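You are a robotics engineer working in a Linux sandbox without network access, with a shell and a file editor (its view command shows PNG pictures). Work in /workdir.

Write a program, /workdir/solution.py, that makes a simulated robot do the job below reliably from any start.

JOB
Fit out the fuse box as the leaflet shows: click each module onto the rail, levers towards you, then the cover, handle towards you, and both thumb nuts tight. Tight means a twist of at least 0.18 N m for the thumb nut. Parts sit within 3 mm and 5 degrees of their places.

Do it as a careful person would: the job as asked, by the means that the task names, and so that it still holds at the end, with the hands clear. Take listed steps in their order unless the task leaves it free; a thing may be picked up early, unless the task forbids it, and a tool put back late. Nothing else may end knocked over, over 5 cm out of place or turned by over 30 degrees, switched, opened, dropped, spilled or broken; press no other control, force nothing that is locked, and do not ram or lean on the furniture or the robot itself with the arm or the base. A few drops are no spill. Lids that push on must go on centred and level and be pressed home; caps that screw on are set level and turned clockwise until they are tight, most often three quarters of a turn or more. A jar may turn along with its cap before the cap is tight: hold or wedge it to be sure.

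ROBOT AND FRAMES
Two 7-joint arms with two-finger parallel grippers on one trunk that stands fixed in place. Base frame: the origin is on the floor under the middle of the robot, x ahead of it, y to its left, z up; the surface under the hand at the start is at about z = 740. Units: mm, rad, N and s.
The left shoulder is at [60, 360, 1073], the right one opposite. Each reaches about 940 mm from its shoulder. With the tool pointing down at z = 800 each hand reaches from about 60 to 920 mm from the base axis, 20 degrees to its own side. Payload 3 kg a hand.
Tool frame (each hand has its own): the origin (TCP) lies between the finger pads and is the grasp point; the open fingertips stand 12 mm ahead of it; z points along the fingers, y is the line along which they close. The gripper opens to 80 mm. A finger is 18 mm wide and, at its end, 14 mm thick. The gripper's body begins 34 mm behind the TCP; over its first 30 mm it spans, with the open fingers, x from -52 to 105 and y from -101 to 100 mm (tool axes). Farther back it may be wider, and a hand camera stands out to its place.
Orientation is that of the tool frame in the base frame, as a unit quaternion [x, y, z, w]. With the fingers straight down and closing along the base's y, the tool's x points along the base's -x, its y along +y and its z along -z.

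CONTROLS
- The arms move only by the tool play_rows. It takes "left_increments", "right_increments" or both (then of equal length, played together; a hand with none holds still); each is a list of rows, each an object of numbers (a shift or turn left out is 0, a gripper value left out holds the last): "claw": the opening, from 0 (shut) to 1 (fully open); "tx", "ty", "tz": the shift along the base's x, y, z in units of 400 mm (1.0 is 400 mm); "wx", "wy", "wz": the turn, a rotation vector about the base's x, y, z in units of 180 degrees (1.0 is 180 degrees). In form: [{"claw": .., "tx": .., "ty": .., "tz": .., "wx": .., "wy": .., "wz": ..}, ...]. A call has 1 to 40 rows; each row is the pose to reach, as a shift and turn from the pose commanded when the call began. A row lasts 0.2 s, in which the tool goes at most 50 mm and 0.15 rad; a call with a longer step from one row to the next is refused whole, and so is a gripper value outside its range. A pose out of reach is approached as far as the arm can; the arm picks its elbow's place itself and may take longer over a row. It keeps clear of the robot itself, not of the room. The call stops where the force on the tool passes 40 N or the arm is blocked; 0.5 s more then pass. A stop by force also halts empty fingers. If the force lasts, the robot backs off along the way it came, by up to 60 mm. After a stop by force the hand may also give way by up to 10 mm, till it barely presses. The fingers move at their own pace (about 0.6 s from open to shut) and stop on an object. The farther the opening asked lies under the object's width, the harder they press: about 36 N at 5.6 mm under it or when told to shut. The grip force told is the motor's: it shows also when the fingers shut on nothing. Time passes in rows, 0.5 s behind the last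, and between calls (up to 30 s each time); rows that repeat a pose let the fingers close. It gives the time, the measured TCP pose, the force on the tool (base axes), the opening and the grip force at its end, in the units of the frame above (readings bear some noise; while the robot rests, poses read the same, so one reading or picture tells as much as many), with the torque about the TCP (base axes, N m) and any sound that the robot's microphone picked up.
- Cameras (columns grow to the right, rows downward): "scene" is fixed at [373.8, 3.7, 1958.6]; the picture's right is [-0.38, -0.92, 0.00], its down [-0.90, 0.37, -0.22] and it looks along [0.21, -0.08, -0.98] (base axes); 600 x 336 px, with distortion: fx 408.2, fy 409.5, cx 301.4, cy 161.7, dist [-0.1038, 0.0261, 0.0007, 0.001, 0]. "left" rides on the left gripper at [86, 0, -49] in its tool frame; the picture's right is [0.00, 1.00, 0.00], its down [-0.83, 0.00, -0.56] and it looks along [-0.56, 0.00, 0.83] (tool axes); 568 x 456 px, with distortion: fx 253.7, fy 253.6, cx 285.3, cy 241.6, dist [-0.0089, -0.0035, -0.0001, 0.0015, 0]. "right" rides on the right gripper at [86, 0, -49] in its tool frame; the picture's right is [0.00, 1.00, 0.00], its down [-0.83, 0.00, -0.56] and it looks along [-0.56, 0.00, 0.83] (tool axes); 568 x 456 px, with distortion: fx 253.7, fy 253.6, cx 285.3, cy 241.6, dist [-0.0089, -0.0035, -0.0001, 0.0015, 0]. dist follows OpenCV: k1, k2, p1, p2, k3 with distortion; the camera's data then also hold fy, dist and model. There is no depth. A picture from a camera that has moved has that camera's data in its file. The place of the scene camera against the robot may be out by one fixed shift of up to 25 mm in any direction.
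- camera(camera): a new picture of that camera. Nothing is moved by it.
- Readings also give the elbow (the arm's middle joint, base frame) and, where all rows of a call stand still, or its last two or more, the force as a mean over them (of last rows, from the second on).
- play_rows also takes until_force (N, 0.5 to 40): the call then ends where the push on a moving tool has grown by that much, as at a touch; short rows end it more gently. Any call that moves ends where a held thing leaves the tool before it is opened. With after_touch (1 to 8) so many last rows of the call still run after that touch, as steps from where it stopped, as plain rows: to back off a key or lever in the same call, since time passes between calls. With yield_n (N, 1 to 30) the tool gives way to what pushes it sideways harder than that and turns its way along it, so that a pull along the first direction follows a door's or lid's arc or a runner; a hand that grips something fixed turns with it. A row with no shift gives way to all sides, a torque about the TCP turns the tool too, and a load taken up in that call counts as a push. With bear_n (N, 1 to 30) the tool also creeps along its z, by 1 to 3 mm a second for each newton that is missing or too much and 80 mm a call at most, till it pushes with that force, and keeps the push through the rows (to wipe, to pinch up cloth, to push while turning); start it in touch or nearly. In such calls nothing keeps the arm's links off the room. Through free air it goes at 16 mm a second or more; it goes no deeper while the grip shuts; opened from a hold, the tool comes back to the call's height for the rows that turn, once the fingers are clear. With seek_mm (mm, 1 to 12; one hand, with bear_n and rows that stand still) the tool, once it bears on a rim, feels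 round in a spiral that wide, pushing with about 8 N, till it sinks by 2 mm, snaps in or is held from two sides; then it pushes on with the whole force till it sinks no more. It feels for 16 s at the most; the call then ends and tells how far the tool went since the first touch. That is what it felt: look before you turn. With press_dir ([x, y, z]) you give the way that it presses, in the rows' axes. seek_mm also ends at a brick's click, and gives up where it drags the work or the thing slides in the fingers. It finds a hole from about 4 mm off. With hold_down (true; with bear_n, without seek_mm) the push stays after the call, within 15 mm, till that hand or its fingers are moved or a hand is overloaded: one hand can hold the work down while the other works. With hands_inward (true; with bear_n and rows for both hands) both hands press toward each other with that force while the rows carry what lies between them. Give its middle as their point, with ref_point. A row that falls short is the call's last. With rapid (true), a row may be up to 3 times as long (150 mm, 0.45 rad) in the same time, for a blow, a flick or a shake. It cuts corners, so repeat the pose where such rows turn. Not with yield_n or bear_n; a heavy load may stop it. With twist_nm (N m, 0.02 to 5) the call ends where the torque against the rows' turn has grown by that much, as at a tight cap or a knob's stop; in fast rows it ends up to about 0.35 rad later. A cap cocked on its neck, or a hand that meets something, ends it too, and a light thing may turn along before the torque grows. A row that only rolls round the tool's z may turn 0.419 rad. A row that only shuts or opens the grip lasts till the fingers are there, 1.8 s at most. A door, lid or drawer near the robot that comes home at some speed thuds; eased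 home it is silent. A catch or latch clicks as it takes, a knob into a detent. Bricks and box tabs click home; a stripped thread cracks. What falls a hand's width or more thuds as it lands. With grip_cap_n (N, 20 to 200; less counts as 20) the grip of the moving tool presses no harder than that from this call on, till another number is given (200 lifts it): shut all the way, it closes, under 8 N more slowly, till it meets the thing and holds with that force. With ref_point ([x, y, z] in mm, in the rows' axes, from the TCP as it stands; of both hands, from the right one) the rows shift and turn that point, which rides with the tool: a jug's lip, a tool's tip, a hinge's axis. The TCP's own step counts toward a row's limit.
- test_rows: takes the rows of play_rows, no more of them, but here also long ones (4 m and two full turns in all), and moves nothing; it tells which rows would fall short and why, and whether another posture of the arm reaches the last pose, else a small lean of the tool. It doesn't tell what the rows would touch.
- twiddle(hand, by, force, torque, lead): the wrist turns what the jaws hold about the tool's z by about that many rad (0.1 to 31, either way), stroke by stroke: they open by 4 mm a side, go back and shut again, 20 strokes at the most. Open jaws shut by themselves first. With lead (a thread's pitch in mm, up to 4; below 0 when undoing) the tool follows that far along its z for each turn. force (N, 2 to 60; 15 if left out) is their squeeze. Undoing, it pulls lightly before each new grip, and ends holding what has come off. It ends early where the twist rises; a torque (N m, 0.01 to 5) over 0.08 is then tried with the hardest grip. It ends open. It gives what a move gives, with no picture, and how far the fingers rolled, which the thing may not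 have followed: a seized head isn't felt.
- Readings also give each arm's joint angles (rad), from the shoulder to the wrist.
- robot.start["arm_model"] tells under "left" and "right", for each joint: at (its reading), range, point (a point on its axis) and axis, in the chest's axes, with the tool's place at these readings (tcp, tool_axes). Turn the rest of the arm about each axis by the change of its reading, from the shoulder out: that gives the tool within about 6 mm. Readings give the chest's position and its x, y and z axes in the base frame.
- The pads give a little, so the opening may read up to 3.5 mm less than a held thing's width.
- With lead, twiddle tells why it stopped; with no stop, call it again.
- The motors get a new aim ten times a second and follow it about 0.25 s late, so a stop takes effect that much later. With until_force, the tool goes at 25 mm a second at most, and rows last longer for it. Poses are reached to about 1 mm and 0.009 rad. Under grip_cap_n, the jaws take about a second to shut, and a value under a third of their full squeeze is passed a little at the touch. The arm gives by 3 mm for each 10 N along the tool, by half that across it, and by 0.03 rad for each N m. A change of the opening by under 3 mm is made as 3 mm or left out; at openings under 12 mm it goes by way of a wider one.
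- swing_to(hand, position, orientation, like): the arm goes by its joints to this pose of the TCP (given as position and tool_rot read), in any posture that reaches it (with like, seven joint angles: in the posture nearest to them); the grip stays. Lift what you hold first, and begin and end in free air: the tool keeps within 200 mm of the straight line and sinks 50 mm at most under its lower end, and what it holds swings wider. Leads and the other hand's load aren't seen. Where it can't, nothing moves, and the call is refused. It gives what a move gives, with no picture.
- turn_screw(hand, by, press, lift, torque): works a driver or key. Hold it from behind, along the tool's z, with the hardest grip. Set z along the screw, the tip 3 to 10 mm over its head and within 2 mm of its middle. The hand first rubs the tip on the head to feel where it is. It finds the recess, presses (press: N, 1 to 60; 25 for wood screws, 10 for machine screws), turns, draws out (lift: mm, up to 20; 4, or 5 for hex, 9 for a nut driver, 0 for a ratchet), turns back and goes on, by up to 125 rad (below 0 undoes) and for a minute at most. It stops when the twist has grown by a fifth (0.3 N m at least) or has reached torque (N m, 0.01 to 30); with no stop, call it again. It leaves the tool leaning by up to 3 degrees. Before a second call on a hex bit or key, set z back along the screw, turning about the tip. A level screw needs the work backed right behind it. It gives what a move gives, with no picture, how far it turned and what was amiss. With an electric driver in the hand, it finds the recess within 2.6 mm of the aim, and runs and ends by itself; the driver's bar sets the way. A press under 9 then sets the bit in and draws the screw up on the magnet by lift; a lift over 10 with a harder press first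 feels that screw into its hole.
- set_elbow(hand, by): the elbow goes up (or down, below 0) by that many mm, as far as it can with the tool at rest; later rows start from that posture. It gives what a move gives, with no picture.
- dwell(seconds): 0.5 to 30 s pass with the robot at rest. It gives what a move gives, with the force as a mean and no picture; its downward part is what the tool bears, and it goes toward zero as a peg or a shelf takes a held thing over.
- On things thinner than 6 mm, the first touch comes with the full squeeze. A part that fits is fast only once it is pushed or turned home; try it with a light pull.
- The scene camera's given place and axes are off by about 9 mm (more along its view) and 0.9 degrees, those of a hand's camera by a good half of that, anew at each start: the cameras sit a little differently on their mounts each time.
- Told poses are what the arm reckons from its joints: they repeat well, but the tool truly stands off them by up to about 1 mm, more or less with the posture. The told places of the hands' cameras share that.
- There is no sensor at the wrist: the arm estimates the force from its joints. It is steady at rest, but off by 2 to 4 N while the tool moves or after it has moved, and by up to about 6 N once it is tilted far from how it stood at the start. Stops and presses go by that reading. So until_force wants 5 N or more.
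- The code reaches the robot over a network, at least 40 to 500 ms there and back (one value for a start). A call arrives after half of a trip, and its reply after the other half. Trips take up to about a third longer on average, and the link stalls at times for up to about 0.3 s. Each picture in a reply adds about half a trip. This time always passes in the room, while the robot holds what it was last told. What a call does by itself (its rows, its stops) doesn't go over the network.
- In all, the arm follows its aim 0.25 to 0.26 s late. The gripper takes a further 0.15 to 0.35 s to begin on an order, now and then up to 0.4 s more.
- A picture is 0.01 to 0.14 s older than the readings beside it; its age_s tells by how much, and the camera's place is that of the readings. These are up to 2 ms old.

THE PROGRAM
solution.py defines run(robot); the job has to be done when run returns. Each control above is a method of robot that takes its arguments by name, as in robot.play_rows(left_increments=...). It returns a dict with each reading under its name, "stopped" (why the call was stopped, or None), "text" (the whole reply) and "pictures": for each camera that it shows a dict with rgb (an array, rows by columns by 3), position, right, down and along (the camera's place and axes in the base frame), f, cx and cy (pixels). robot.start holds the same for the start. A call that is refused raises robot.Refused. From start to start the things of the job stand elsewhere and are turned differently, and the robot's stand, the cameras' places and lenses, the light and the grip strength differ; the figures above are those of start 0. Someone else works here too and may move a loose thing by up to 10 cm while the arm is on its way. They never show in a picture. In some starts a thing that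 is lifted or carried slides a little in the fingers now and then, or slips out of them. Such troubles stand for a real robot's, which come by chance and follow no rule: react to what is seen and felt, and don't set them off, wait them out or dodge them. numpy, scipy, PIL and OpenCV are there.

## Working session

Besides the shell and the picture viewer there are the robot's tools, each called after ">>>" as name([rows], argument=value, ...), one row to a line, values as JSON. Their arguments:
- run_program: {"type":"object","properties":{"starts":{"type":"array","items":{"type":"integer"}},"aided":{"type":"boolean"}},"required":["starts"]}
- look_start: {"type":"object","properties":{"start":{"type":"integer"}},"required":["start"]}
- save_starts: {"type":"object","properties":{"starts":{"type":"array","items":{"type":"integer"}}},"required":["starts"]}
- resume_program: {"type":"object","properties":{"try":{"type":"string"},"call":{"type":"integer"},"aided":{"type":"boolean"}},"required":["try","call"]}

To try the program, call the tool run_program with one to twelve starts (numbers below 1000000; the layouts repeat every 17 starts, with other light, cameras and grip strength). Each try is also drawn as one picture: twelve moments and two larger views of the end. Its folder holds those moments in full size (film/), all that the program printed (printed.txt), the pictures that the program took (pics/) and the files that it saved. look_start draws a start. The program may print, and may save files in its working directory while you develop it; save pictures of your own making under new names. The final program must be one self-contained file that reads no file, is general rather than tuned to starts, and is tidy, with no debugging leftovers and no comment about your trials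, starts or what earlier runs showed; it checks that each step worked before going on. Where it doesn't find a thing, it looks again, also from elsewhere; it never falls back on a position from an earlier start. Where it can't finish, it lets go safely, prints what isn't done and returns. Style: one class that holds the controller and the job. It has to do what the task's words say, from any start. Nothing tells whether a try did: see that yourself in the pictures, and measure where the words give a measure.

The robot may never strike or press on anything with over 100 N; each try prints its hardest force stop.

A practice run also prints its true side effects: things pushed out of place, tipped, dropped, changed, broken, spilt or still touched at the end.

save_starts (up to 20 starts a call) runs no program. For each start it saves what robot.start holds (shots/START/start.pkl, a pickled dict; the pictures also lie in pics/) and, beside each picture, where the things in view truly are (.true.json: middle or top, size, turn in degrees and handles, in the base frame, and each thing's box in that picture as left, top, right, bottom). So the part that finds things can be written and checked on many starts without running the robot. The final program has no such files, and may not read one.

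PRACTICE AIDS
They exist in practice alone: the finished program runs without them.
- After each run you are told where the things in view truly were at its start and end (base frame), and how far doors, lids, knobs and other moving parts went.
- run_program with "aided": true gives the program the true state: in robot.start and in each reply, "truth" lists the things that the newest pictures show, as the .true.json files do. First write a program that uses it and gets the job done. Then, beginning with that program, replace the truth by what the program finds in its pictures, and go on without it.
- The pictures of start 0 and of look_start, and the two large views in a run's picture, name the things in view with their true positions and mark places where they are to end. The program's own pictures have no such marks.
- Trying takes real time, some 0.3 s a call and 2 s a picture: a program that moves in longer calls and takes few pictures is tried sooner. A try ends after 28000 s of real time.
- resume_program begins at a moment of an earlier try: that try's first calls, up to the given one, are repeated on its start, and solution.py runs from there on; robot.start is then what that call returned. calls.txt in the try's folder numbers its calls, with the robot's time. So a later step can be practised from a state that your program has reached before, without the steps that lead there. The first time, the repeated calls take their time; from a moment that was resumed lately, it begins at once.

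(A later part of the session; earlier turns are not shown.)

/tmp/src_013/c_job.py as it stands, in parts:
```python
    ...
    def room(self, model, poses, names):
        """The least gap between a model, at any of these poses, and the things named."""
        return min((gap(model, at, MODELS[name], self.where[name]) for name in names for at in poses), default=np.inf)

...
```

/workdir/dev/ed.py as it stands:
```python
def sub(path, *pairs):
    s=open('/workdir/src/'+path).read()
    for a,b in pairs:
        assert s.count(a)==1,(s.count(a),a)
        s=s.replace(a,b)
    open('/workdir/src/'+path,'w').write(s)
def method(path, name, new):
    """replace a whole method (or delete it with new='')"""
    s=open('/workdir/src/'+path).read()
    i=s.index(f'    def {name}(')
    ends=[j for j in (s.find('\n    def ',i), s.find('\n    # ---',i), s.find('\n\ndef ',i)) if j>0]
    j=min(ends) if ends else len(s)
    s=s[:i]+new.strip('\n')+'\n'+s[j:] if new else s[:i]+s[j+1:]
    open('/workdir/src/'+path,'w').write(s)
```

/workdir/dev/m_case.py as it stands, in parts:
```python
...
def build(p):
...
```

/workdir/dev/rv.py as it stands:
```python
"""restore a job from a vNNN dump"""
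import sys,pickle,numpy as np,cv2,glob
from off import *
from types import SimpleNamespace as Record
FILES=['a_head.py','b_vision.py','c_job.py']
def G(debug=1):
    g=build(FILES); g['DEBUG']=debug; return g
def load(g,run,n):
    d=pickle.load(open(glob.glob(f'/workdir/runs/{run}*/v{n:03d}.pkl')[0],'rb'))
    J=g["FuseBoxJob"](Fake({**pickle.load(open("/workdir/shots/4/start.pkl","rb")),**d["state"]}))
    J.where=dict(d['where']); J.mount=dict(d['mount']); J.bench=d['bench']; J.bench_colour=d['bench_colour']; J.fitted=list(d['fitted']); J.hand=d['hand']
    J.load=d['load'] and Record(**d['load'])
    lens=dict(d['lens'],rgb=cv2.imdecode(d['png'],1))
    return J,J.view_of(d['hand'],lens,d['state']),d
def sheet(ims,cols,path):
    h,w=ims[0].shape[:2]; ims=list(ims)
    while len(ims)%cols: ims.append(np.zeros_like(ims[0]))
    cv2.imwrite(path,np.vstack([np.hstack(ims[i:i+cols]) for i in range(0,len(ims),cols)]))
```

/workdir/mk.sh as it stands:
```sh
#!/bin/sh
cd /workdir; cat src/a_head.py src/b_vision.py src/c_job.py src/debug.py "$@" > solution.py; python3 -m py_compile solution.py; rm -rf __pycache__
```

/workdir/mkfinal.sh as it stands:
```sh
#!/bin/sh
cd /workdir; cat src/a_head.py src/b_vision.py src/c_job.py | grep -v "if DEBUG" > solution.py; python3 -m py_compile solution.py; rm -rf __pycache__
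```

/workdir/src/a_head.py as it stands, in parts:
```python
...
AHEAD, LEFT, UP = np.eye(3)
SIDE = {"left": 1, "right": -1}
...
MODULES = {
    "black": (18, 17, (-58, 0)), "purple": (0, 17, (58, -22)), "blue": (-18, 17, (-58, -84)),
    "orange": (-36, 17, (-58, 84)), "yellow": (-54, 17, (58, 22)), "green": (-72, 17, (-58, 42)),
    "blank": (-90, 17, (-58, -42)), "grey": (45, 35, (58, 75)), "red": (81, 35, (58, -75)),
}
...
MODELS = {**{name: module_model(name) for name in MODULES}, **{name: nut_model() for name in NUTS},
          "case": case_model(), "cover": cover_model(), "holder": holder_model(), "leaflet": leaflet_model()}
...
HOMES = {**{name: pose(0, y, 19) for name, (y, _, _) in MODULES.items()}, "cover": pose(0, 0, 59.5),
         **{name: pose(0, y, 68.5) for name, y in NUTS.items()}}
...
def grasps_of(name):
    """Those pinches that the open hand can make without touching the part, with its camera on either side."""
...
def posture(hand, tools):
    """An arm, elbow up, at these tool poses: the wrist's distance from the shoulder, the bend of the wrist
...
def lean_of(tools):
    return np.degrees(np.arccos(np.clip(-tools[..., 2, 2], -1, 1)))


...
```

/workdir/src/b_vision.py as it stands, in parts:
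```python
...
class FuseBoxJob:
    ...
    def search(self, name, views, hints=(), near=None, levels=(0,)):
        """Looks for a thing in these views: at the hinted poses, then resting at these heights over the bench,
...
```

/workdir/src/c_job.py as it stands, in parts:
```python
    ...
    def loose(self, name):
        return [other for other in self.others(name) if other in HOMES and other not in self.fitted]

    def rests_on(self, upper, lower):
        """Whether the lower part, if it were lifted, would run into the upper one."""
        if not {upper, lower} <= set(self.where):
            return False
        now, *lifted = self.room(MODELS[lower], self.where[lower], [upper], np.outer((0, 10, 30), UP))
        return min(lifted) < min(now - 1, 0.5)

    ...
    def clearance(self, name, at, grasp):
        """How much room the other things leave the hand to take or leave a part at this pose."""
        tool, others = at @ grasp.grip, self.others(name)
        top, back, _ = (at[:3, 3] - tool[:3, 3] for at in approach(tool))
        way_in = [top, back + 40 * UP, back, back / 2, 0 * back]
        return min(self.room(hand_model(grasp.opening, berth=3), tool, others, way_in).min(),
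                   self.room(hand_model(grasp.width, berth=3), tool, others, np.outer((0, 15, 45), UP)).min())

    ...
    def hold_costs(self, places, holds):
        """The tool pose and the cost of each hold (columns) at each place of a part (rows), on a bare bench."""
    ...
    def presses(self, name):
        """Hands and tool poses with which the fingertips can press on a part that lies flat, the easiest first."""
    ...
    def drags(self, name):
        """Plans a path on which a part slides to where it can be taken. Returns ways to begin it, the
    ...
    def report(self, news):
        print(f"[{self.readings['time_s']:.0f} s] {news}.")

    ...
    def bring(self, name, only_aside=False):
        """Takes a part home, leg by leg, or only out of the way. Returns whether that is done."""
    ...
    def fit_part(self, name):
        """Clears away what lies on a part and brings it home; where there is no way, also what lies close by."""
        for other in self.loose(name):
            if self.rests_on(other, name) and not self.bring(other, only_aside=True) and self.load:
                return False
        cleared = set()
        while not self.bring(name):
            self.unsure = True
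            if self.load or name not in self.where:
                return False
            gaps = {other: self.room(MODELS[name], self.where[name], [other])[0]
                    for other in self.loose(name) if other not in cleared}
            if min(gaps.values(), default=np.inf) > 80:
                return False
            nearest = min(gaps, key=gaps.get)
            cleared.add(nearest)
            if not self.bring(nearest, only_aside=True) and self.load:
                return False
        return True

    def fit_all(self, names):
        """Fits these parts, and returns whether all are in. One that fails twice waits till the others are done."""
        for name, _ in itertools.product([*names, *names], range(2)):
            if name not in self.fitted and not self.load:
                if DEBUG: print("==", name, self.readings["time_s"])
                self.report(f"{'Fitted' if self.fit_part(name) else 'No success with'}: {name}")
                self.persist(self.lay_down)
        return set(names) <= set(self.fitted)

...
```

View /tmp/a.png

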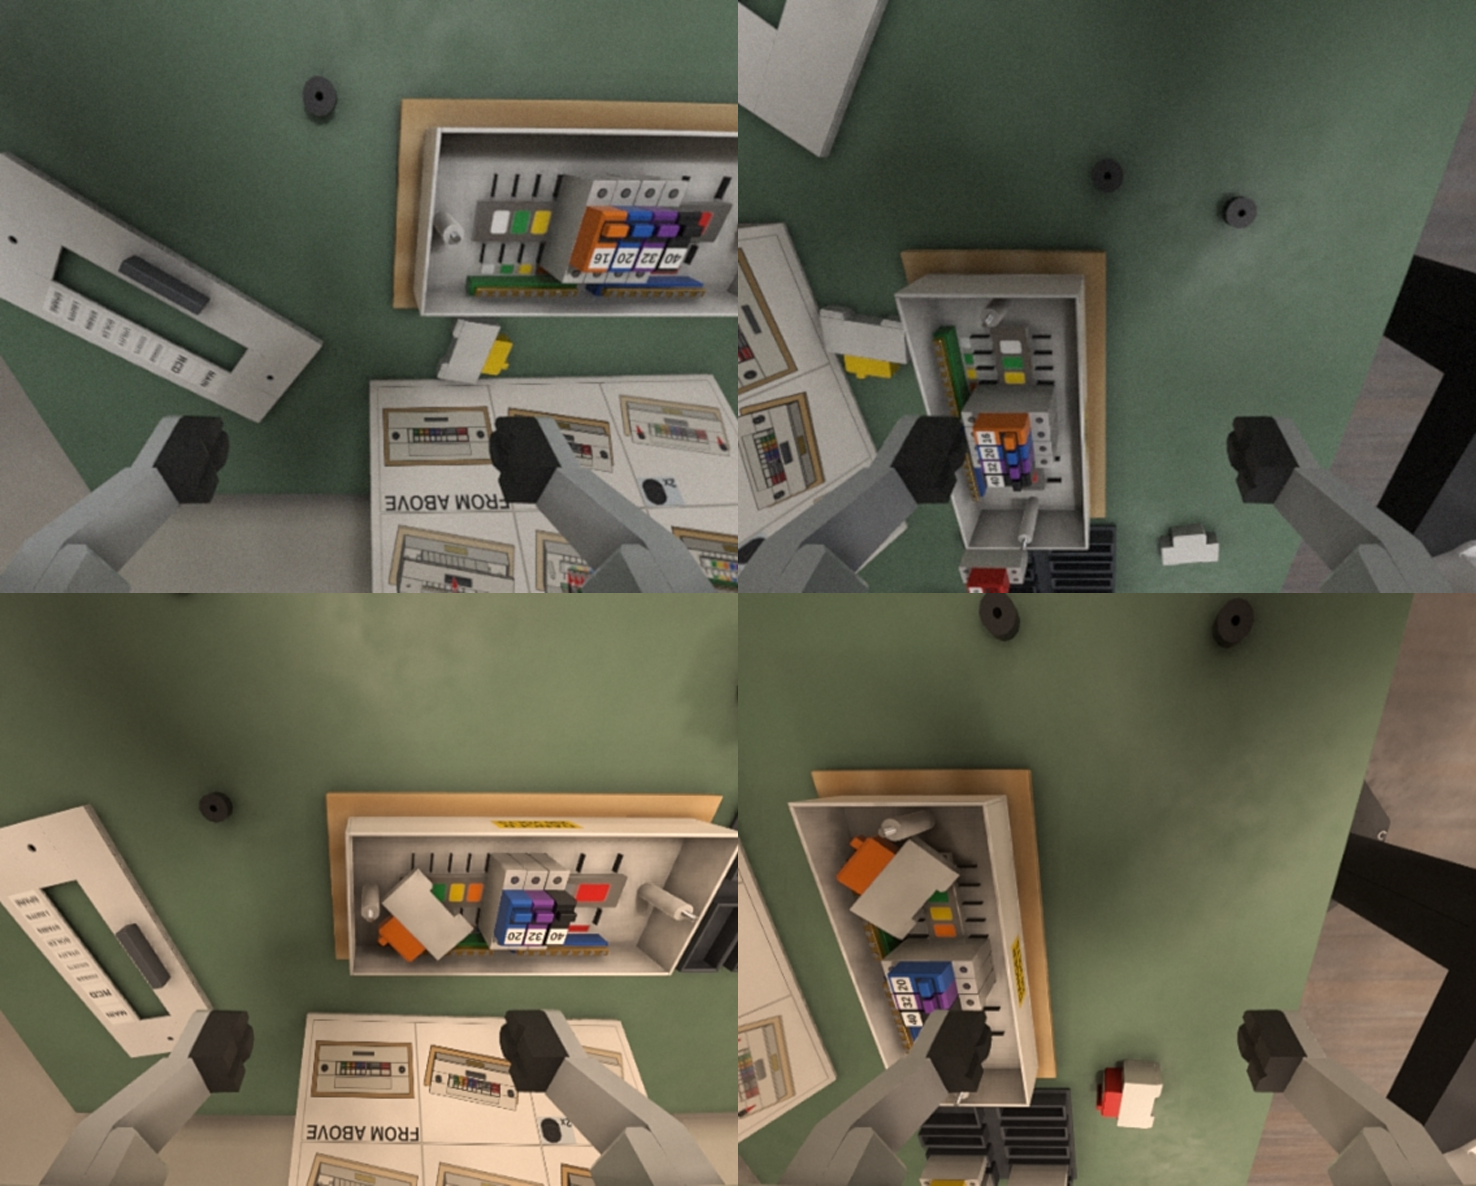

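```bash
cd /workdir/dev; export OMP_NUM_THREADS=1 OPENBLAS_NUM_THREADS=1; cat > s2.py <<'EOF'
from rv import *
g=build(FILES+['debug.py']); g['DEBUG']=1; globals().update({k:v for k,v in g.items() if not k.startswith('__') and k not in('load','sheet','G')})
for run,n,name in (('026_start18',114,'yellow'),('026_start31',119,'orange')):
    J,v,d=load(g,run,n); at=J.where[name]; print(run,at[:3,3],at[2,:3])
    holds=list(itertools.product(SIDE,grasps_of(name)))
    tools,cost=J.hold_costs(at[None],holds)
    res=[]
    for i,(h,gr) in enumerate(holds):
        if lean_of(tools[0,i])<83:
            res.append((round(J.clearance(name,at,gr),1),h,round(cost[0,i],1),gr.grip[:3,3].round(1),gr.width,round(lean_of(tools[0,i])),np.round(posture(h,tools[0,i]))))
    res.sort(key=lambda r:-r[0])
    for r in res[:10]: print('  ',r)
    print(' finite:')
    for r in [r for r in res if np.isfinite(r[2])][:10]: print('  ',r)
    P=J.presses(name); print('presses',len(P)); print('drags',len(J.drags(name)) if P else None)
EOF
python3 s2.py
```

```text
026_start18 [ 854.07 -110.09  748.49] [-0.  1. -0.]
   (np.float64(-4.0), 'left', np.float64(inf), array([33.5,  8. , 23. ]), 46, 0, array([ 803.,   70., -115.]))
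   (np.float64(-4.0), 'right', np.float64(inf), array([33.5,  8. , 23. ]), 46, 0, array([ 735.,   69., -105.]))
   (np.float64(-7.1), 'left', np.float64(inf), array([-33.5,   8. ,  23. ]), 46, 0, array([866.,  71.,  63.]))
   (np.float64(-7.1), 'right', np.float64(inf), array([-33.5,   8. ,  23. ]), 46, 0, array([792.,  70.,  73.]))
   (np.float64(-8.6), 'left', np.float64(inf), array([34.6,  7.9, 23. ]), 46, 13, array([846.,  84.,  63.]))
   (np.float64(-8.6), 'right', np.float64(inf), array([34.6,  7.9, 23. ]), 46, 13, array([774.,  82.,  72.]))
   (np.float64(-18.0), 'left', np.float64(inf), array([33.5,  8. , 23. ]), 46, 0, array([803.,  70.,  65.]))
   (np.float64(-18.0), 'right', np.float64(inf), array([33.5,  8. , 23. ]), 46, 0, array([735.,  69.,  75.]))
   (np.float64(-18.2), 'left', np.float64(inf), array([36. ,  7.9, 23. ]), 46, 13, array([763.,  56.,  68.]))
   (np.float64(-18.2), 'left', np.float64(inf), array([36. ,  7.9, 23. ]), 46, 13, array([ 763.,   56., -112.]))
 finite:
   (np.float64(-18.2), 'right', np.float64(2.7), array([36. ,  7.9, 23. ]), 46, 13, array([699.,  44.,  83.]))
   (np.float64(-18.2), 'right', np.float64(2.7), array([36. ,  7.9, 23. ]), 46, 13, array([699.,  44., -97.]))
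   (np.float64(-32.5), 'right', np.float64(2.8), array([37.8,  7.7, 23. ]), 46, 26, array([674.,  27., -79.]))
   (np.float64(-45.0), 'left', np.float64(14.8), array([39. ,  7.3, 23. ]), 46, 39, array([716.,  23., -87.]))
   (np.float64(-45.0), 'right', np.float64(4.7), array([39. ,  7.3, 23. ]), 46, 39, array([661.,  20., -41.]))
   (np.float64(-46.2), 'left', np.float64(9.8), array([39.5,  6.8, 23. ]), 46, 52, array([709.,  15., -31.]))
   (np.float64(-46.2), 'right', np.float64(5.1), array([39.5,  6.8, 23. ]), 46, 52, array([659.,  25.,  -9.]))
presses 0
drags None
026_start31 [ 780.25 -132.02  778.66] [0.18 0.97 0.17]
   (np.float64(-8.4), 'left', np.float64(inf), array([ 0. ,  7.3, 63.5]), 45, 31, array([951., 103.,  41.]))
   (np.float64(-8.4), 'left', np.float64(inf), array([ 0. ,  7.3, 63.5]), 45, 31, array([ 951.,  103., -139.]))
   (np.float64(-8.4), 'right', np.float64(inf), array([ 0. ,  7.3, 63.5]), 45, 31, array([732.,  84.,  88.]))
   (np.float64(-8.4), 'right', np.float64(inf), array([ 0. ,  7.3, 63.5]), 45, 31, array([732.,  84., -92.]))
   (np.float64(-9.5), 'left', np.float64(inf), array([ 0. ,  5.3, 63.5]), 45, 31, array([952., 102.,  41.]))
   (np.float64(-9.5), 'left', np.float64(inf), array([ 0. ,  5.3, 63.5]), 45, 31, array([ 952.,  102., -139.]))
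   (np.float64(-9.5), 'left', np.float64(inf), array([ 0. ,  2.7, 62.3]), 45, 19, array([901.,  89.,  41.]))
   (np.float64(-9.5), 'left', np.float64(inf), array([ 0. ,  2.7, 62.3]), 45, 19, array([ 901.,   89., -139.]))
   (np.float64(-9.5), 'right', np.float64(inf), array([ 0. ,  5.3, 63.5]), 45, 31, array([733.,  84.,  88.]))
   (np.float64(-9.5), 'right', np.float64(inf), array([ 0. ,  5.3, 63.5]), 45, 31, array([733.,  84., -92.]))
 finite:
   (np.float64(-9.5), 'right', np.float64(2.3), array([ 0. ,  2.7, 62.3]), 45, 19, array([703.,  63.,  88.]))
   (np.float64(-9.5), 'right', np.float64(2.3), array([ 0. ,  2.7, 62.3]), 45, 19, array([703.,  63., -92.]))
   (np.float64(-9.7), 'right', np.float64(2.5), array([-34.6,   7.9,  23. ]), 46, 10, array([ 644.,   45., -152.]))
   (np.float64(-9.7), 'right', np.float64(1.3), array([-34.6,   7.9,  23. ]), 46, 10, array([644.,  45.,  28.]))
   (np.float64(-10.2), 'right', np.float64(2.1), array([ 0. ,  7.7, 62.3]), 45, 19, array([701.,  63.,  88.]))
   (np.float64(-10.2), 'right', np.float64(2.1), array([ 0. ,  7.7, 62.3]), 45, 19, array([701.,  63., -92.]))
   (np.float64(-10.3), 'right', np.float64(2.1), array([ 0. ,  5.7, 62.3]), 45, 19, array([702.,  63.,  88.]))
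   (np.float64(-10.3), 'right', np.float64(2.1), array([ 0. ,  5.7, 62.3]), 45, 19, array([702.,  63., -92.]))
   (np.float64(-11.0), 'right', np.float64(2.7), array([ 0. , -0.3, 62.3]), 45, 19, array([704.,  63.,  88.]))
   (np.float64(-11.0), 'right', np.float64(2.7), array([ 0. , -0.3, 62.3]), 45, 19, array([704.,  63., -92.]))
presses 20
drags 0
```

```bash
cd /workdir/runs; python3 - <<'EOF'
import glob,re,os
rows=[]
for f in sorted(glob.glob('*/printed.txt')):
    L=open(f).read().split('\n')
    for i,l in enumerate(L):
        if 'has slipped out' in l and not any('STRESS DROP' in x for x in L[max(0,i-3):i]):
            prev=[x for x in L[max(0,i-3):i] if x.strip().startswith('>')]
            if prev:
                p=prev[-1]; m=re.search(r'> (\w) \[(.*?)\] miss \[(.*?)\]',p)
                t=[float(x) for x in m.group(2).split()]; ms=[float(x) for x in m.group(3).split()]
                kind='swing' if 'swing' in p else 'feel' if 'until_force' in p else 'rows'
                print(f[:14],l.split('the ')[1][:10].ljust(10),kind,'target',[round(x) for x in t],'at',[round(a+b) for a,b in zip(t,ms)])
EOF
```

```text
013_start61/pr yellow has rows target [697, 270, 920] at [697, 270, 920]
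013_start61/pr second nut rows target [541, -384, 784] at [541, -384, 784]
013_start66/pr orange has rows target [620, 239, 838] at [620, 239, 837]
013_start66/pr grey has s rows target [420, 1, 831] at [420, 1, 831]
014_start69/pr grey has s rows target [516, 146, 805] at [651, 306, 920]
014_start69/pr red has sl rows target [769, 247, 920] at [769, 246, 922]
014_start69/pr red has sl rows target [767, 246, 920] at [767, 246, 920]
014_start69/pr cover has  rows target [775, -395, 794] at [775, -395, 794]
014_start73/pr black has  rows target [563, 143, 920] at [562, 143, 919]
016_start100/p grey has s swing target [527, 41, 968] at [740, 251, 921]
016_start100/p second nut rows target [673, -313, 855] at [673, -313, 856]
016_start100/p second nut swing target [673, -311, 920] at [677, -313, 933]
016_start90/pr red has sl rows target [751, 117, 920] at [751, 116, 915]
016_start97/pr red has sl swing target [466, -28, 963] at [467, -27, 964]
019_start106/p red has sl rows target [568, 80, 920] at [568, 80, 921]
019_start106/p cover has  rows target [861, -504, 920] at [861, -504, 877]
019_start106/p first nut  rows target [642, -171, 920] at [641, -171, 919]
019_start108/p black has  rows target [570, -80, 830] at [570, -80, 831]
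019_start108/p grey has s swing target [759, 164, 913] at [825, 314, 916]
019_start108/p red has sl rows target [734, 185, 839] at [736, 185, 839]
019_start111/p black has  rows target [570, -79, 831] at [570, -79, 831]
019_start116/p black has  rows target [570, -120, 920] at [569, -119, 920]
019_start116/p blue has s rows target [569, -123, 831] at [570, -122, 831]
019_start116/p blue has s swing target [780, -86, 920] at [696, -92, 927]
019_start116/p blue has s rows target [633, -172, 920] at [634, -172, 918]
020_start121/p grey has s rows target [823, 316, 920] at [823, 316, 803]
020_start121/p cover has  rows target [708, -500, 920] at [708, -500, 915]
020_start122/p black has  rows target [570, -80, 920] at [570, -80, 920]
021_start128/p first nut  rows target [572, -81, 794] at [579, -79, 826]
023_start135/p grey has s rows target [786, 248, 920] at [786, 248, 920]
023_start135/p grey has s rows target [793, 272, 920] at [793, 272, 918]
026_start20/pr black has  rows target [681, 216, 892] at [680, 216, 845]
026_start20/pr grey has s rows target [571, 363, 920] at [571, 362, 921]
026_start31/pr orange has rows target [723, 335, 920] at [723, 336, 915]
026_start31/pr yellow has rows target [600, 1, 920] at [600, 1, 915]
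```

```bash
cd /workdir/dev; export OMP_NUM_THREADS=1 OPENBLAS_NUM_THREADS=1; python3 - <<'EOF'
from ed import *
method('c_job.py','rests_on','''
    def hinders(self, other, name):
        """Whether another part rests on this one, so that a lift would run into it, or lies where this one belongs."""
        if not {"case", other, name} <= set(self.where):
            return False
        now, *lifted = self.room(MODELS[name], self.where[name], [other], np.outer((0, 10, 30), UP))
        at_home = self.room(MODELS[name], self.where["case"] @ HOMES[name], [other], np.outer((0, 30, 60), UP))
        return min(lifted) < min(now - 1, 0.5) or at_home.min() < 0
''')
sub('c_job.py',
('''        """Clears away what lies on a part and brings it home; where there is no way, also what lies close by."""
        for other in self.loose(name):
            if self.rests_on(other, name) and not self.bring(other, only_aside=True) and self.load:
''','''        """Clears away what hinders a part and brings it home; where there is no way, also what lies close by."""
        for other in self.loose(name):
            if self.hinders(other, name) and not self.bring(other, only_aside=True):
'''),
('''                self.report(f"{'Fitted' if self.fit_part(name) else 'No success with'}: {name}")
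''','''                if self.fit_part(name):
                    self.report(f"Fitted: {name}")
'''))
EOF
cat > s3.py <<'EOF'
from rv import *
g=G(0); globals().update({k:v for k,v in g.items() if not k.startswith('__') and k not in('load','sheet','G')})
J,v,d=load(g,'026_start31',119)
print([(o,n) for n in MODULES if n not in J.fitted for o in J.loose(n) if J.hinders(o,n)])
for k in range(17,34):
    J.where=pickle.load(open(f'/tmp/est{k}.pkl','rb'))[0]; J.fitted=[]
    print(k%17,[(o,n) for n in HOMES for o in J.loose(n) if J.hinders(o,n)],end='; ')
EOF
python3 s3.py
cat > order.py <<'EOF'


# ---- practice harness: every second module first, so that the rest go in between two neighbours
_fit_all = FuseBoxJob.fit_all
FuseBoxJob.fit_all = lambda self, names: names is MODULES and _fit_all(
    self, ["purple", "orange", "green", "red", "grey", "black", "blue", "yellow", "blank"]) and False
EOF
cd ..; ./mk.sh dev/order.py
```

```text
[('orange', 'yellow'), ('orange', 'green'), ('orange', 'blank')]
0 []; 1 []; 2 []; 3 []; 4 []; 5 [('grey', 'blank')]; 6 []; 7 []; 8 []; 9 []; 10 []; 11 []; 12 []; 13 []; 14 []; 15 []; 16 []; 
```

>>> run_program(starts=[19,22,27,33], aided=true)

```text
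start 19: the program ran to its end; ended at 1091 s after 724 calls; force stops 1, the hardest at 40 N; side effects: none; picture: runs/027_start19/film.png
truly, at the start (base frame, mm): fuse box case middle [675.0, -99.0, 779.0], turned -90.0 degrees; fuse box cover middle [745.0, -536.0, 755.0], turned -134.0 degrees; red isolator middle [450.0, 121.0, 758.0], turned 155.0 degrees; grey trip switch middle [927.0, 268.0, 758.0], turned 162.0 degrees; black breaker middle [625.0, 232.0, 784.0], turned -71.0 degrees; purple breaker middle [742.0, 248.0, 784.0], turned -71.0 degrees; blue breaker middle [652.0, 152.0, 784.0], turned -71.0 degrees; orange breaker middle [598.0, 312.0, 784.0], turned -71.0 degrees; yellow breaker middle [728.0, 290.0, 784.0], turned -71.0 degrees; green breaker middle [612.0, 272.0, 784.0], turned -71.0 degrees; blank module middle [638.0, 192.0, 781.0], turned -71.0 degrees; thumb nut middle [452.0, -264.0, 748.0], turned 7.0 degrees; thumb nut middle [586.0, -335.0, 748.0], turned -114.0 degrees; breaker holder middle [680.0, 251.0, 752.0], turned -71.0 degrees; leaflet middle [968.0, -99.0, 873.0], turned -90.0 degrees
truly, at the end (base frame, mm): fuse box case middle [675.0, -99.0, 779.0], turned -90.0 degrees; fuse box cover middle [745.0, -536.0, 755.0], turned -134.0 degrees; red isolator middle [674.0, -18.0, 797.0], turned -90.0 degrees; grey trip switch middle [675.0, -53.0, 798.0], turned -90.0 degrees; black breaker middle [675.0, -81.0, 797.0], turned -90.0 degrees; purple breaker middle [675.0, -99.0, 797.0], turned -90.0 degrees; blue breaker middle [675.0, -117.0, 797.0], turned -90.0 degrees; orange breaker middle [674.0, -135.0, 797.0], turned -90.0 degrees; yellow breaker middle [675.0, -154.0, 797.0],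 turned -90.0 degrees; green breaker middle [675.0, -171.0, 797.0], turned -90.0 degrees; blank module middle [675.0, -190.0, 794.0], turned 90.0 degrees; thumb nut middle [452.0, -264.0, 748.0], turned 7.0 degrees; thumb nut middle [586.0, -335.0, 748.0], turned -114.0 degrees
 lean 0 yaw 90 posture [550.  37. -30.] cost 0.14
      > r [ 674.2 -195.6  920. ] miss [ 0.4 -0.5  0.   0.1  0.2  0. ] F [-1.4  1.2 -1.6] w 44.4 swing [ 0.26  0.44 -0.    1.87  0.01  0.83 -1.32] got [ 0.26  0.44  0.01  1.87  0.01  0.83 -1.32] 
      > r [ 674.2 -195.6  909.9] miss [-0.5  0.3  0.6 -0.1 -0.4  0.1] F [-0.6  0.1 -2.2] w 44.4 
      > r [ 674.2 -195.6  909.9] miss [-0.3  0.1 -0.6  0.1  0.2  0.2] F [-0.5 -0.3 -2.5] w 44.4 
  [v157] right [ 673.9 -195.5  909.3] t 1070.7 cpu 126
    grip blank 0.8 [25, 27, 29, 27, 30, 11, 23, 26, 10, 30, 1, 13] [ 1.55  0.03 -1.39  0.04  2.99 -0.04]
    case 0.89 311 [674.3  -99.73 739.96] 0.03
      > r [ 674.4 -196.9  832.3] miss [ 0.4 -0.2 -0.8 -0.2 -0.  -0.3] F [ 0.6  0.  -1.4] w 44.4 {'until_force': 8}
  [v158] right [ 674.8 -197.1  831.5] t 1075.3 cpu 127
    still 0.67
      > r [ 674.4 -194.4  826.3] miss [ 0.1 -0.8  1.  -0.2  0.2  0. ] F [ 1.3 -2.6  0.5] w 44.4 
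      > r [ 674.4 -194.4  824.3] miss [-0.1 -0.8  1.9 -0.1 -0.   0. ] F [-0.2 -4.4  3.4] w 44.4 
      > r [ 674.4 -194.4  823.2] miss [ 0.5 -0.7  2.1 -0.2  0.  -0.1] F [-2.4 -6.2  7.9] w 44.4 
      > r [ 674.4 -194.4  822.3] miss [ 0.7 -0.5  2.1 -0.2 -0.  -0.1] F [-2.8 -7.1 11.2] w 44.4 
      > r [ 674.4 -194.4  821.4] miss [ 0.6 -0.8  2.2  0.1 -0.2 -0.1] F [-4.1 -8.5 16.1] w 44.4 
      > r [ 674.4 -194.4  820.6] miss [ 0.7 -0.4  2.6 -0.2 -0.1  0. ] F [-3.8 -9.5 19.7] w 44.4 
      > r [ 674.4 -194.4  820.2] miss [ 0.9 -0.3  2.9 -0.2  0.   0. ] F [ -3.1 -10.2  25. ] w 44.4 
      > r [ 674.4 -194.4  820.1] miss [ 0.7  0.4  0.3 -0.3 -0.1  0. ] F [-0.1 -0.4 -0.4] w 44.4  heard: snap stopped in row 2 (right hand): the force on the tool passed its limit at 40 N (the readings are from after the stop); the commanded pose is now the measured one
      > r [ 675.1 -194.   820.4] miss [ 0.   0.  -0.1  0.2 -0.   0. ] F [-1.   0.5 -0.6] w 58.6 
      > r [ 675.  -196.5  873.2] miss [ 0.1 -0.1 -0.   0.   0.   0. ] F [-1.1 -0.3 -1.8] w 58.6 
  [v159] right [ 675.1 -196.6  873.2] t 1086.9 cpu 127
    case 0.85 721 [674.42 -99.66 739.98] 0.0
    seated blank 0.85 [ 0.29  0.02  0.57  0.83  0.29 -0.1 ]
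[1087 s] Fitted: blank.
      > r [ 675.1 -196.6  920. ] miss [ 0.2 -0.3 -0.5  0.   0.   0. ] F [-0.7  0.1 -2.8] w 79.9 
      > r [ 400. -560. 1050.] miss [ 0.1 -0.6 -0.2  0.2 -0.2  0.1] F [ 2.3  0.3 -3.2] w 79.9 swing [-0.53 -0.45 -0.    2.58  0.    1.   -0.53] got [-0.52 -0.45 -0.01  2.58 -0.    1.   -0.53] 
[1091 s] Not fitted: cover, first nut, second nut.

start 22: the program ran to its end; ended at 797 s after 540 calls; force stops 4, the hardest at 40 N; side effects: none; picture: runs/027_start22/film.png
truly, at the start (base frame, mm): fuse box case middle [675.0, -170.0, 779.0], turned -90.0 degrees; fuse box cover middle [802.0, -593.0, 755.0], turned -154.0 degrees; red isolator middle [773.0, 122.0, 760.0], turned 15.0 degrees; grey trip switch middle [658.0, 341.0, 766.0], turned 39.0 degrees; black breaker middle [563.0, 143.0, 784.0], turned -77.0 degrees; purple breaker middle [681.0, 147.0, 784.0], turned -77.0 degrees; blue breaker middle [581.0, 61.0, 784.0], turned -77.0 degrees; orange breaker middle [544.0, 225.0, 784.0], turned -77.0 degrees; yellow breaker middle [671.0, 189.0, 784.0], turned -77.0 degrees; green breaker middle [553.0, 184.0, 784.0], turned -77.0 degrees; blank module middle [593.0, 297.0, 752.0], turned 97.0 degrees; thumb nut middle [437.0, -383.0, 748.0], turned 59.0 degrees; thumb nut middle [520.0, -355.0, 748.0], turned 110.0 degrees; breaker holder middle [619.0, 155.0, 752.0], turned -77.0 degrees
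truly, at the end (base frame, mm): fuse box case middle [675.0, -170.0, 779.0], turned -90.0 degrees; fuse box cover middle [802.0, -593.0, 755.0], turned -154.0 degrees; red isolator middle [675.0, -89.0, 797.0], turned -90.0 degrees; grey trip switch middle [675.0, -125.0, 797.0], turned -90.0 degrees; black breaker middle [675.0, -152.0, 797.0], turned -90.0 degrees; purple breaker middle [674.0, -170.0, 797.0], turned -90.0 degrees; blue breaker middle [675.0, -188.0, 797.0], turned -90.0 degrees; orange breaker middle [675.0, -206.0, 797.0], turned -90.0 degrees; yellow breaker middle [674.0, -225.0, 797.0], turned -90.0 degrees; green breaker middle [674.0, -242.0, 797.0], turned -90.0 degrees; blank module middle [675.0, -260.0, 793.0], turned 90.0 degrees; thumb nut middle [437.0, -383.0, 748.0], turned 59.0 degrees; thumb nut middle [520.0, -355.0, 748.0], turned 110.0 degrees
74.5 -265.6  920. ] miss [ 0.2 -0.7 -0.2 -0.2  0.1 -0.3] F [0.2 2.  0.8] w 44.4 swing [ 0.15  0.4  -0.    1.93  0.    0.81 -1.42] got [ 0.11  0.4   0.04  1.93 -0.03  0.81 -1.4 ] 
      > r [ 674.5 -265.6  909.2] miss [-0.7  0.8  0.3  0.2  0.1  0.1] F [ 1.1  0.  -0.5] w 44.4 
      > r [ 674.5 -265.6  909.2] miss [ 0.7  0.  -1.1 -0.2 -0.1  0.2] F [1.1 1.8 0.3] w 44.4 
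  [v096] right [ 675.2 -265.6  908.1] t 775.2 cpu 91
    grip blank 0.67 [27, 28, 28, 16, 12, 17, 16, 27, 7, -3, 5, 0] [ 0.32  0.21  0.66  0.07  0.22 -0.02]
    case 0.9 304 [ 674.15 -169.61  739.73] -0.04
      > r [ 674.4 -265.2  834.1] miss [-0.1  0.1  1.   0.1  0.  -0.3] F [-0.4  0.8  0.8] w 44.4 {'until_force': 8}
  [v097] right [ 674.3 -265.1  835.1] t 780.0 cpu 92
    still 0.57
      > r [ 674.4 -262.7  828.1] miss [ 0.2 -0.2  0.1  0.1  0.   0.2] F [1.4 0.6 0.9] w 44.4 
      > r [ 674.4 -262.7  825.2] miss [ 0.4 -0.1  1.1  0.1  0.  -0.1] F [0.7 0.  3.6] w 44.4 
      > r [ 674.4 -262.7  823.3] miss [-0.1  0.1  2.2 -0.3 -0.2 -0.1] F [-0.1  0.4  9.4] w 44.4 
      > r [ 674.4 -262.7  822.5] miss [ 0.9 -0.1  2.3  0.1  0.1 -0.1] F [-0.7  0.6 12.6] w 44.4 
      > r [ 674.4 -262.7  821.8] miss [ 0.2  0.1  2.1  0.1 -0.2  0.1] F [-0.8 -0.5 15.4] w 44.4 
      > r [ 674.4 -262.7  820.9] miss [ 0.6  0.   2.3 -0.1 -0.1 -0.1] F [-0.9  0.1 18. ] w 44.4 
      > r [ 674.4 -262.7  820.2] miss [ 0.6  0.3  2.6 -0.1 -0.1 -0.1] F [-0.5  0.5 20.5] w 44.4 
      > r [ 674.4 -262.7  819.8] miss [ 1.   0.2  2.7 -0.   0.5 -0.1] F [-3.   0.6 28.7] w 44.4 
      > r [ 674.4 -262.7  819.5] miss [ 0.4  0.1  0.5 -0.  -0.1 -0. ] F [1.5 1.7 0.9] w 44.4  heard: snap stopped in row 2 (right hand): the force on the tool passed its limit at 40 N (the readings are from after the stop); the commanded pose is now the measured one
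      > r [ 674.8 -262.6  820. ] miss [0. 0. 0. 0. 0. 0.] F [1.7 1.5 0.2] w 57.6 
      > r [ 674.7 -262.8  873. ] miss [ 0.2  0.1 -0.4  0.   0.   0. ] F [ 0.8  0.1 -0.1] w 57.6 
  [v098] right [ 674.9 -262.7  872.6] t 792.7 cpu 92
    case 0.88 643 [ 674.47 -169.58  740.04] -0.08
    seated blank 0.95 [ 0.39  0.39  0.03  0.83 -0.07  0.13]
[793 s] Fitted: blank.
      > r [ 674.9 -262.7  920. ] miss [-0.3 -0.5 -0.6  0.   0.   0. ] F [-0.5  0.9 -1.6] w 79.4 
      > r [ 400. -560. 1050.] miss [-0.3 -0.4 -0.7 -0.1 -0.5 -0.2] F [ 0.8  0.9 -0.6] w 79.4 swing [-0.53 -0.45 -0.    2.58  0.    1.   -0.53] got [-0.51 -0.45 -0.02  2.59 -0.01  0.99 -0.52] 
[796 s] Not fitted: cover, first nut, second nut.

start 27: the program ran to its end; ended at 856 s after 636 calls; force stops 8, the hardest at 56 N; side effects: none; picture: runs/027_start27/film.png
truly, at the start (base frame, mm): fuse box case middle [639.0, -64.0, 779.0], turned -90.0 degrees; fuse box cover middle [657.0, -465.0, 755.0], turned -136.0 degrees; red isolator middle [697.0, 176.0, 784.0], turned -90.0 degrees; grey trip switch middle [521.0, 418.0, 758.0], turned 57.0 degrees; black breaker middle [581.0, 251.0, 784.0], turned -90.0 degrees; purple breaker middle [697.0, 229.0, 784.0], turned -90.0 degrees; blue breaker middle [581.0, 167.0, 784.0], turned -90.0 degrees; orange breaker middle [581.0, 335.0, 784.0], turned -90.0 degrees; yellow breaker middle [697.0, 273.0, 784.0], turned -90.0 degrees; green breaker middle [581.0, 293.0, 784.0], turned -90.0 degrees; blank module middle [429.0, 103.0, 749.0], turned -79.0 degrees; thumb nut middle [542.0, -384.0, 748.0], turned -125.0 degrees; thumb nut middle [457.0, -273.0, 748.0], turned -132.0 degrees; breaker holder middle [639.0, 251.0, 752.0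], turned -90.0 degrees; leaflet middle [934.0, -103.0, 873.0], turned -90.0 degrees
truly, at the end (base frame, mm): fuse box case middle [639.0, -63.0, 779.0], turned -90.0 degrees; fuse box cover middle [657.0, -465.0, 755.0], turned -136.0 degrees; red isolator middle [639.0, 18.0, 797.0], turned -90.0 degrees; grey trip switch middle [639.0, -18.0, 797.0], turned -90.0 degrees; black breaker middle [639.0, -45.0, 797.0], turned -90.0 degrees; purple breaker middle [416.0, -156.0, 778.0], turned -88.0 degrees; blue breaker middle [639.0, -81.0, 797.0], turned -90.0 degrees; orange breaker middle [639.0, -99.0, 797.0], turned -90.0 degrees; yellow breaker middle [639.0, -116.0, 797.0], turned -90.0 degrees; green breaker middle [639.0, -135.0, 797.0], turned -90.0 degrees; blank module middle [639.0, -153.0, 793.0], turned -90.0 degrees; thumb nut middle [542.0, -384.0, 748.0], turned -125.0 degrees; thumb nut middle [457.0, -273.0, 748.0], turned -132.0 degrees
t [ 638. -153.  759.] [0. 0. 1.] grip [ 0.   2.4 61.5] w 45 lean 0 yaw 90 posture [528.  35. -26.] cost 0.31
      > r [ 638.5 -157.5  920. ] miss [-0.4 -0.6  0.  -0.1  0.1 -0.3] F [0.9 3.4 0.8] w 44.2 swing [ 0.34  0.38 -0.    1.97  0.    0.8  -1.24] got [ 0.29  0.38  0.05  1.97 -0.02  0.8  -1.22] 
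      > r [ 638.5 -157.5  910.4] miss [-0.1  0.6  0.4 -0.1  0.1  0.2] F [ 1.2  2.5 -0.7] w 44.2 
      > r [ 638.5 -157.5  910.4] miss [ 1.  -0.2 -0.2 -0.1  0.1  0.2] F [0.9 2.2 0.1] w 44.2 
  [v136] right [ 639.5 -157.7  910.2] t 836.3 cpu 110
    grip blank 0.88 [26, 29, 27, 27, 39, 9, 24, 0, 27, 14, -5, 39] [-0.78  0.35  0.49  0.08  0.08  0.  ]
    case 0.94 313 [638.26 -62.96 739.77] -0.07
      > r [ 638.6 -158.8  834.8] miss [-0.3  0.6 -0.1  0.4 -0.2  0.2] F [1.5 1.3 1.4] w 44.2 {'until_force': 8}
  [v137] right [ 638.3 -158.2  834.7] t 840.8 cpu 110
    still 0.58
      > r [ 638.6 -156.3  828.8] miss [-0.4 -0.3  0.1 -0.2  0.1 -0.1] F [-0.2 -1.9  3. ] w 44.5 
      > r [ 638.6 -156.3  825.9] miss [ 0.1 -0.9  0.5  0.1 -0.1  0.1] F [-0.4  1.5  1.4] w 44.2 
      > r [ 638.6 -156.3  823.4] miss [ 0.2 -0.5  2.6 -0.2 -0.1 -0. ] F [-1.5 -2.   6.8] w 44.2 
      > r [ 638.6 -156.3  823. ] miss [ 0.7 -0.3  1.3 -0.4 -0.  -0. ] F [-3.2 -3.1 11.6] w 44.2 
      > r [ 638.6 -156.3  821.3] miss [ 0.8 -0.3  2.4  0.  -0.  -0. ] F [-1.9 -3.5 16.5] w 44.2 
      > r [ 638.6 -156.3  820.7] miss [ 0.7  0.2  2.8  0.2 -0.  -0.1] F [-0.6 -2.3 21.2] w 44.2 
      > r [ 638.6 -156.3  820.5] miss [ 0.5  0.4  2.7  0.  -0.  -0.1] F [-1.4 -3.3 26.3] w 44.2 
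      > r [ 638.6 -156.3  820.2] miss [ 0.3  0.4 -0.3  0.1 -0.2 -0.1] F [-1.7 -2.6 24.6] w 44.5  heard: snap
    pressed -0.88 True
      > r [ 642.2 -157.2  831.9] miss [ -3.2   1.2 -11.9   0.1   0.5   0.3] F [0.6 2.7 1.7] w 44.5 
      > r [ 639. -156.  820.] miss [-0.1  0.  -0.1  0.   0.   0. ] F [0.3 3.4 0.7] w 57.5 
      > r [ 638.8 -156.2  872.9] miss [ 0.5 -0.3  0.3  0.   0.   0. ] F [-0.6  2.7 -0.4] w 57.5 
  [v138] right [ 639.3 -156.5  873.2] t 852.4 cpu 110
    case 0.82 756 [638.56 -62.89 740.07] 0.01
    seated blank 0.99 [ 0.27  0.58  0.    1.   -0.03 -0.05]
[852 s] Fitted: blank.
      > r [ 639.3 -156.5  920. ] miss [-0.4  0.2 -0.4  0.   0.   0. ] F [ 0.8  2.5 -0.9] w 79.6 
      > r [ 400. -560. 1050.] miss [-0.1 -0.3 -0.1  0.1 -0.2  0. ] F [ 0.8  2.6 -0.1] w 79.6 swing [-0.53 -0.45 -0.    2.58  0.    1.   -0.53] got [-0.52 -0.45 -0.02  2.58 -0.    1.   -0.53] 
[856 s] Not fitted: cover, first nut, second nut.

start 33: the program ran to its end; ended at 1763 s after 800 calls; force stops 1, the hardest at 40 N; side effects: none; picture: runs/027_start33/film.png
truly, at the start (base frame, mm): fuse box case middle [675.0, -170.0, 779.0], turned -90.0 degrees; fuse box cover middle [742.0, -626.0, 755.0], turned -156.0 degrees; red isolator middle [616.0, 75.0, 784.0], turned -73.0 degrees; grey trip switch middle [793.0, 228.0, 758.0], turned -71.0 degrees; black breaker middle [484.0, 114.0, 784.0], turned -73.0 degrees; purple breaker middle [601.0, 126.0, 784.0], turned -73.0 degrees; blue breaker middle [508.0, 33.0, 784.0], turned -73.0 degrees; orange breaker middle [460.0, 194.0, 784.0], turned -73.0 degrees; yellow breaker middle [589.0, 168.0, 784.0], turned -73.0 degrees; green breaker middle [472.0, 154.0, 784.0], turned -73.0 degrees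; blank module middle [496.0, 74.0, 781.0], turned -73.0 degrees; thumb nut middle [543.0, -454.0, 748.0], turned 119.0 degrees; thumb nut middle [447.0, -311.0, 748.0], turned -163.0 degrees; breaker holder middle [539.0, 131.0, 752.0], turned -73.0 degrees
truly, at the end (base frame, mm): fuse box case middle [675.0, -170.0, 779.0], turned -90.0 degrees; fuse box cover middle [742.0, -626.0, 755.0], turned -156.0 degrees; red isolator middle [675.0, -89.0, 797.0], turned -90.0 degrees; grey trip switch middle [675.0, -125.0, 797.0], turned -90.0 degrees; black breaker middle [675.0, -152.0, 797.0], turned -90.0 degrees; purple breaker middle [675.0, -170.0, 797.0], turned -90.0 degrees; blue breaker middle [178.0, -95.0, 55.0], turned -26.0 degrees; orange breaker middle [675.0, -206.0, 797.0], turned -90.0 degrees; yellow breaker middle [675.0, -224.0, 797.0], turned -90.0 degrees; green breaker middle [675.0, -242.0, 797.0], turned -90.0 degrees; blank module middle [675.0, -260.0, 793.0], turned -90.0 degrees; thumb nut middle [543.0, -454.0, 748.0], turned 119.0 degrees; thumb nut middle [447.0, -311.0, 748.0], turned -163.0 degrees
 -0.2] F [0.6 1.5 0.3] w 79.6 swing [ 0.42  0.28 -0.12  2.07  0.29  0.79  1.49] got [ 0.37  0.28 -0.07  2.07  0.27  0.79  1.51] 
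  [v269] right [ 616.6 -165.4  939.5] t 1719.1 cpu 478
      > r [ 430.1 -146.9  989.5] miss [-0.1  0.3 -0.3  0.   0.1  0. ] F [ 2.2  0.8 -1.7] w 79.6 swing [ 0.48 -0.12  0.    2.4   0.13  1.1   0.4 ] got [ 0.41 -0.12  0.07  2.4   0.14  1.1   0.4 ] 
  [v270] right [ 430.  -146.6  989.2] t 1722.4 cpu 478
      > r [ 609.9 -212.6  977.5] miss [-0.1  0.4  0.2 -0.1  0.1 -0.1] F [-1.2  0.5  0. ] w 79.6 swing [ 0.3   0.2  -0.    2.06 -0.21  0.95 -1.14] got [ 0.3   0.2   0.01  2.06 -0.21  0.95 -1.14] 
  [v271] right [ 609.8 -212.2  977.7] t 1726.2 cpu 478
      > r [ 610.1 -513.   941. ] miss [-0.2 -0.1  0.2 -0.  -0.2 -0.1] F [ 1.4  0.9 -1.3] w 79.6 swing [-0.27  0.23  0.    2.12 -0.    0.78 -1.84] got [-0.26  0.23 -0.01  2.13  0.    0.78 -1.84] 
  [v272] right [ 609.9 -513.1  941.2] t 1729.2 cpu 478
    found assembly 0.79 0.27 [ 674.6 -169.2  740. ] [0. 0. 1.] 0 of 1
    found leaflet 0.82 0.23 [ 869.3 -223.   740. ] [-0.5  -0.    0.87] -1 of 1
    found cover 0.83 0.99 [ 742.  -625.5  740.1] [ 0. -0.  1.] -66 of 1
    found holder 0.64 0.87 [539.  130.3 739.7] [ 0. -0.  1.] 16 of 1
    found first nut 0.97 0.77 [ 542.4 -453.6  739.8] [0. 0. 1.] -107 of 1
    found second nut 0.95 0.64 [ 447.2 -310.5  739.9] [-0. -0.  1.] 6 of 1
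    found assembly 0.79 0.27 [ 674.6 -169.2  740. ] [0. 0. 1.] 0 of 1
    found leaflet 0.82 0.23 [ 869.3 -223.   740. ] [-0.5  -0.    0.87] -1 of 1
    found cover 0.83 0.99 [ 742.  -625.5  740.1] [ 0. -0.  1.] -66 of 1
    found holder 0.64 0.87 [539.  130.3 739.7] [ 0. -0.  1.] 16 of 1
    found first nut 0.97 0.72 [ 542.5 -453.7  739.8] [0. 0. 1.] -110 of 1
    found second nut 0.95 0.62 [ 447.2 -310.5  739.9] [-0. -0.  1.] 5 of 1
    found assembly 0.79 0.27 [ 674.6 -169.2  740. ] [0. 0. 1.] 0 of 1
    found leaflet 0.82 0.23 [ 869.3 -223.   740. ] [-0.5  -0.    0.87] -1 of 1
    found cover 0.83 0.99 [ 742.  -625.5  740.1] [ 0. -0.  1.] -66 of 1
    found holder 0.63 0.87 [539.  130.3 739.7] [ 0. -0.  1.] 16 of 1
    found first nut 0.97 0.73 [ 542.5 -453.6  739.8] [0. 0. 1.] -112 of 1
    found second nut 0.95 0.62 [ 447.2 -310.5  739.9] [-0. -0.  1.] 4 of 1
      > r [ 400. -560. 1050.] miss [-0.5  0.3  0.1  0.2 -0.1 -0.2] F [ 2.4  1.5 -0.6] w 79.6 swing [-0.53 -0.44 -0.    2.58 -0.    1.   -0.53] got [-0.54 -0.45  0.    2.58  0.01  1.   -0.53] 
[1763 s] Not fitted: blue, cover, first nut, second nut.
```

```bash
cd /workdir; ./mkfinal.sh; md5sum solution.py; for s in 19 22 27 33; do echo "=== $s"; grep -nE "Setback|Fitted|drag|Not fitted" runs/027_start$s/printed.txt | cut -c1-130 | sed -e 's/Setback: the//' | tr '\n' ';' | sed 's/  */ /g'; echo; done
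```

```text
f9a9e2223c85a86fac13b5132e4a6ea9  solution.py
=== 19
72:[81 s] purple has slipped out.;161:[170 s] Fitted: purple.;207:[207 s] Fitted: orange.;279:[275 s] Fitted: green.;355:[342 s] Fitted: red.;359: drag grey left [913.36 271.12 789.76] lean 45.00000000000003 (array(687.72), array(19.37), np.float64(-46.54688327598831)) [;413: drag grey left [913.33 282.76 789.81] lean 45.00000000000003 (array(686.01), array(18.58), np.float64(-45.53165270993043)) [;467: drag grey left [918.57 288.54 789.83] lean 29.999999999999993 (array(698.01), array(23.06), np.float64(-125.2261465893157)) ;585:[611 s] Fitted: grey.;653:[672 s] Fitted: black.;804:[810 s] Fitted: blue.;1014:[1014 s] Fitted: yellow.;1088:[1087 s] Fitted: blank.;1091:[1091 s] Not fitted: cover, first nut, second nut.;
=== 22
129:[144 s] Fitted: purple.;173:[183 s] Fitted: orange.;216:[221 s] Fitted: green.;324:[326 s] Fitted: red.;397:[402 s] Fitted: grey.;466:[461 s] Fitted: black.;562:[548 s] Fitted: blue.;745:[720 s] Fitted: yellow.;822:[793 s] Fitted: blank.;825:[796 s] Not fitted: cover, first nut, second nut.;
=== 27
102:[96 s] Fitted: purple.;145:[130 s] Fitted: orange.;188:[164 s] Fitted: green.;230:[196 s] Fitted: red.;335:[287 s] Fitted: grey.;434:[371 s] Fitted: black.;583:[498 s] blue doesn't click in.;662:[579 s] right hand didn't get through: stopped in row 3 (right hand): the force on the tool passed its limit at 4;671:[583 s] right hand didn't get through: stopped in row 3 (right hand): the force on the tool passed its limit at 4;680:[588 s] right hand didn't get through: stopped in row 3 (right hand): the force on the tool passed its limit at 4;689:[592 s] right hand didn't get through: stopped in row 3 (right hand): the force on the tool passed its limit at 4;698:[597 s] right hand didn't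 get through: stopped in row 3 (right hand): the force on the tool passed its limit at 4;707:[602 s] right hand didn't get through: stopped in row 3 (right hand): the force on the tool passed its limit at 5;716:[606 s] right hand didn't get through: stopped in row 3 (right hand): the force on the tool passed its limit at 4;803:[698 s] Fitted: blue.;846:[730 s] Fitted: yellow.;877:[754 s] Setback: something is in the way where the blank was to stand.;879:[755 s] left hand didn't get through: stopped in row 1 (left hand): the force on the tool passed its limit at 40 ;972:[852 s] Fitted: blank.;975:[856 s] Not fitted: cover, first nut, second nut.;
=== 33
104:[128 s] Fitted: purple.;146:[175 s] Fitted: orange.;190:[222 s] Fitted: green.;232:[264 s] Fitted: red.;363:[438 s] Fitted: grey.;515:[608 s] Fitted: black.;537:[628 s] blue has slipped out.;940:[1217 s] Fitted: yellow.;999:[1284 s] Fitted: blank.;1288:[1763 s] Not fitted: blue, cover, first nut, second nut.;
```

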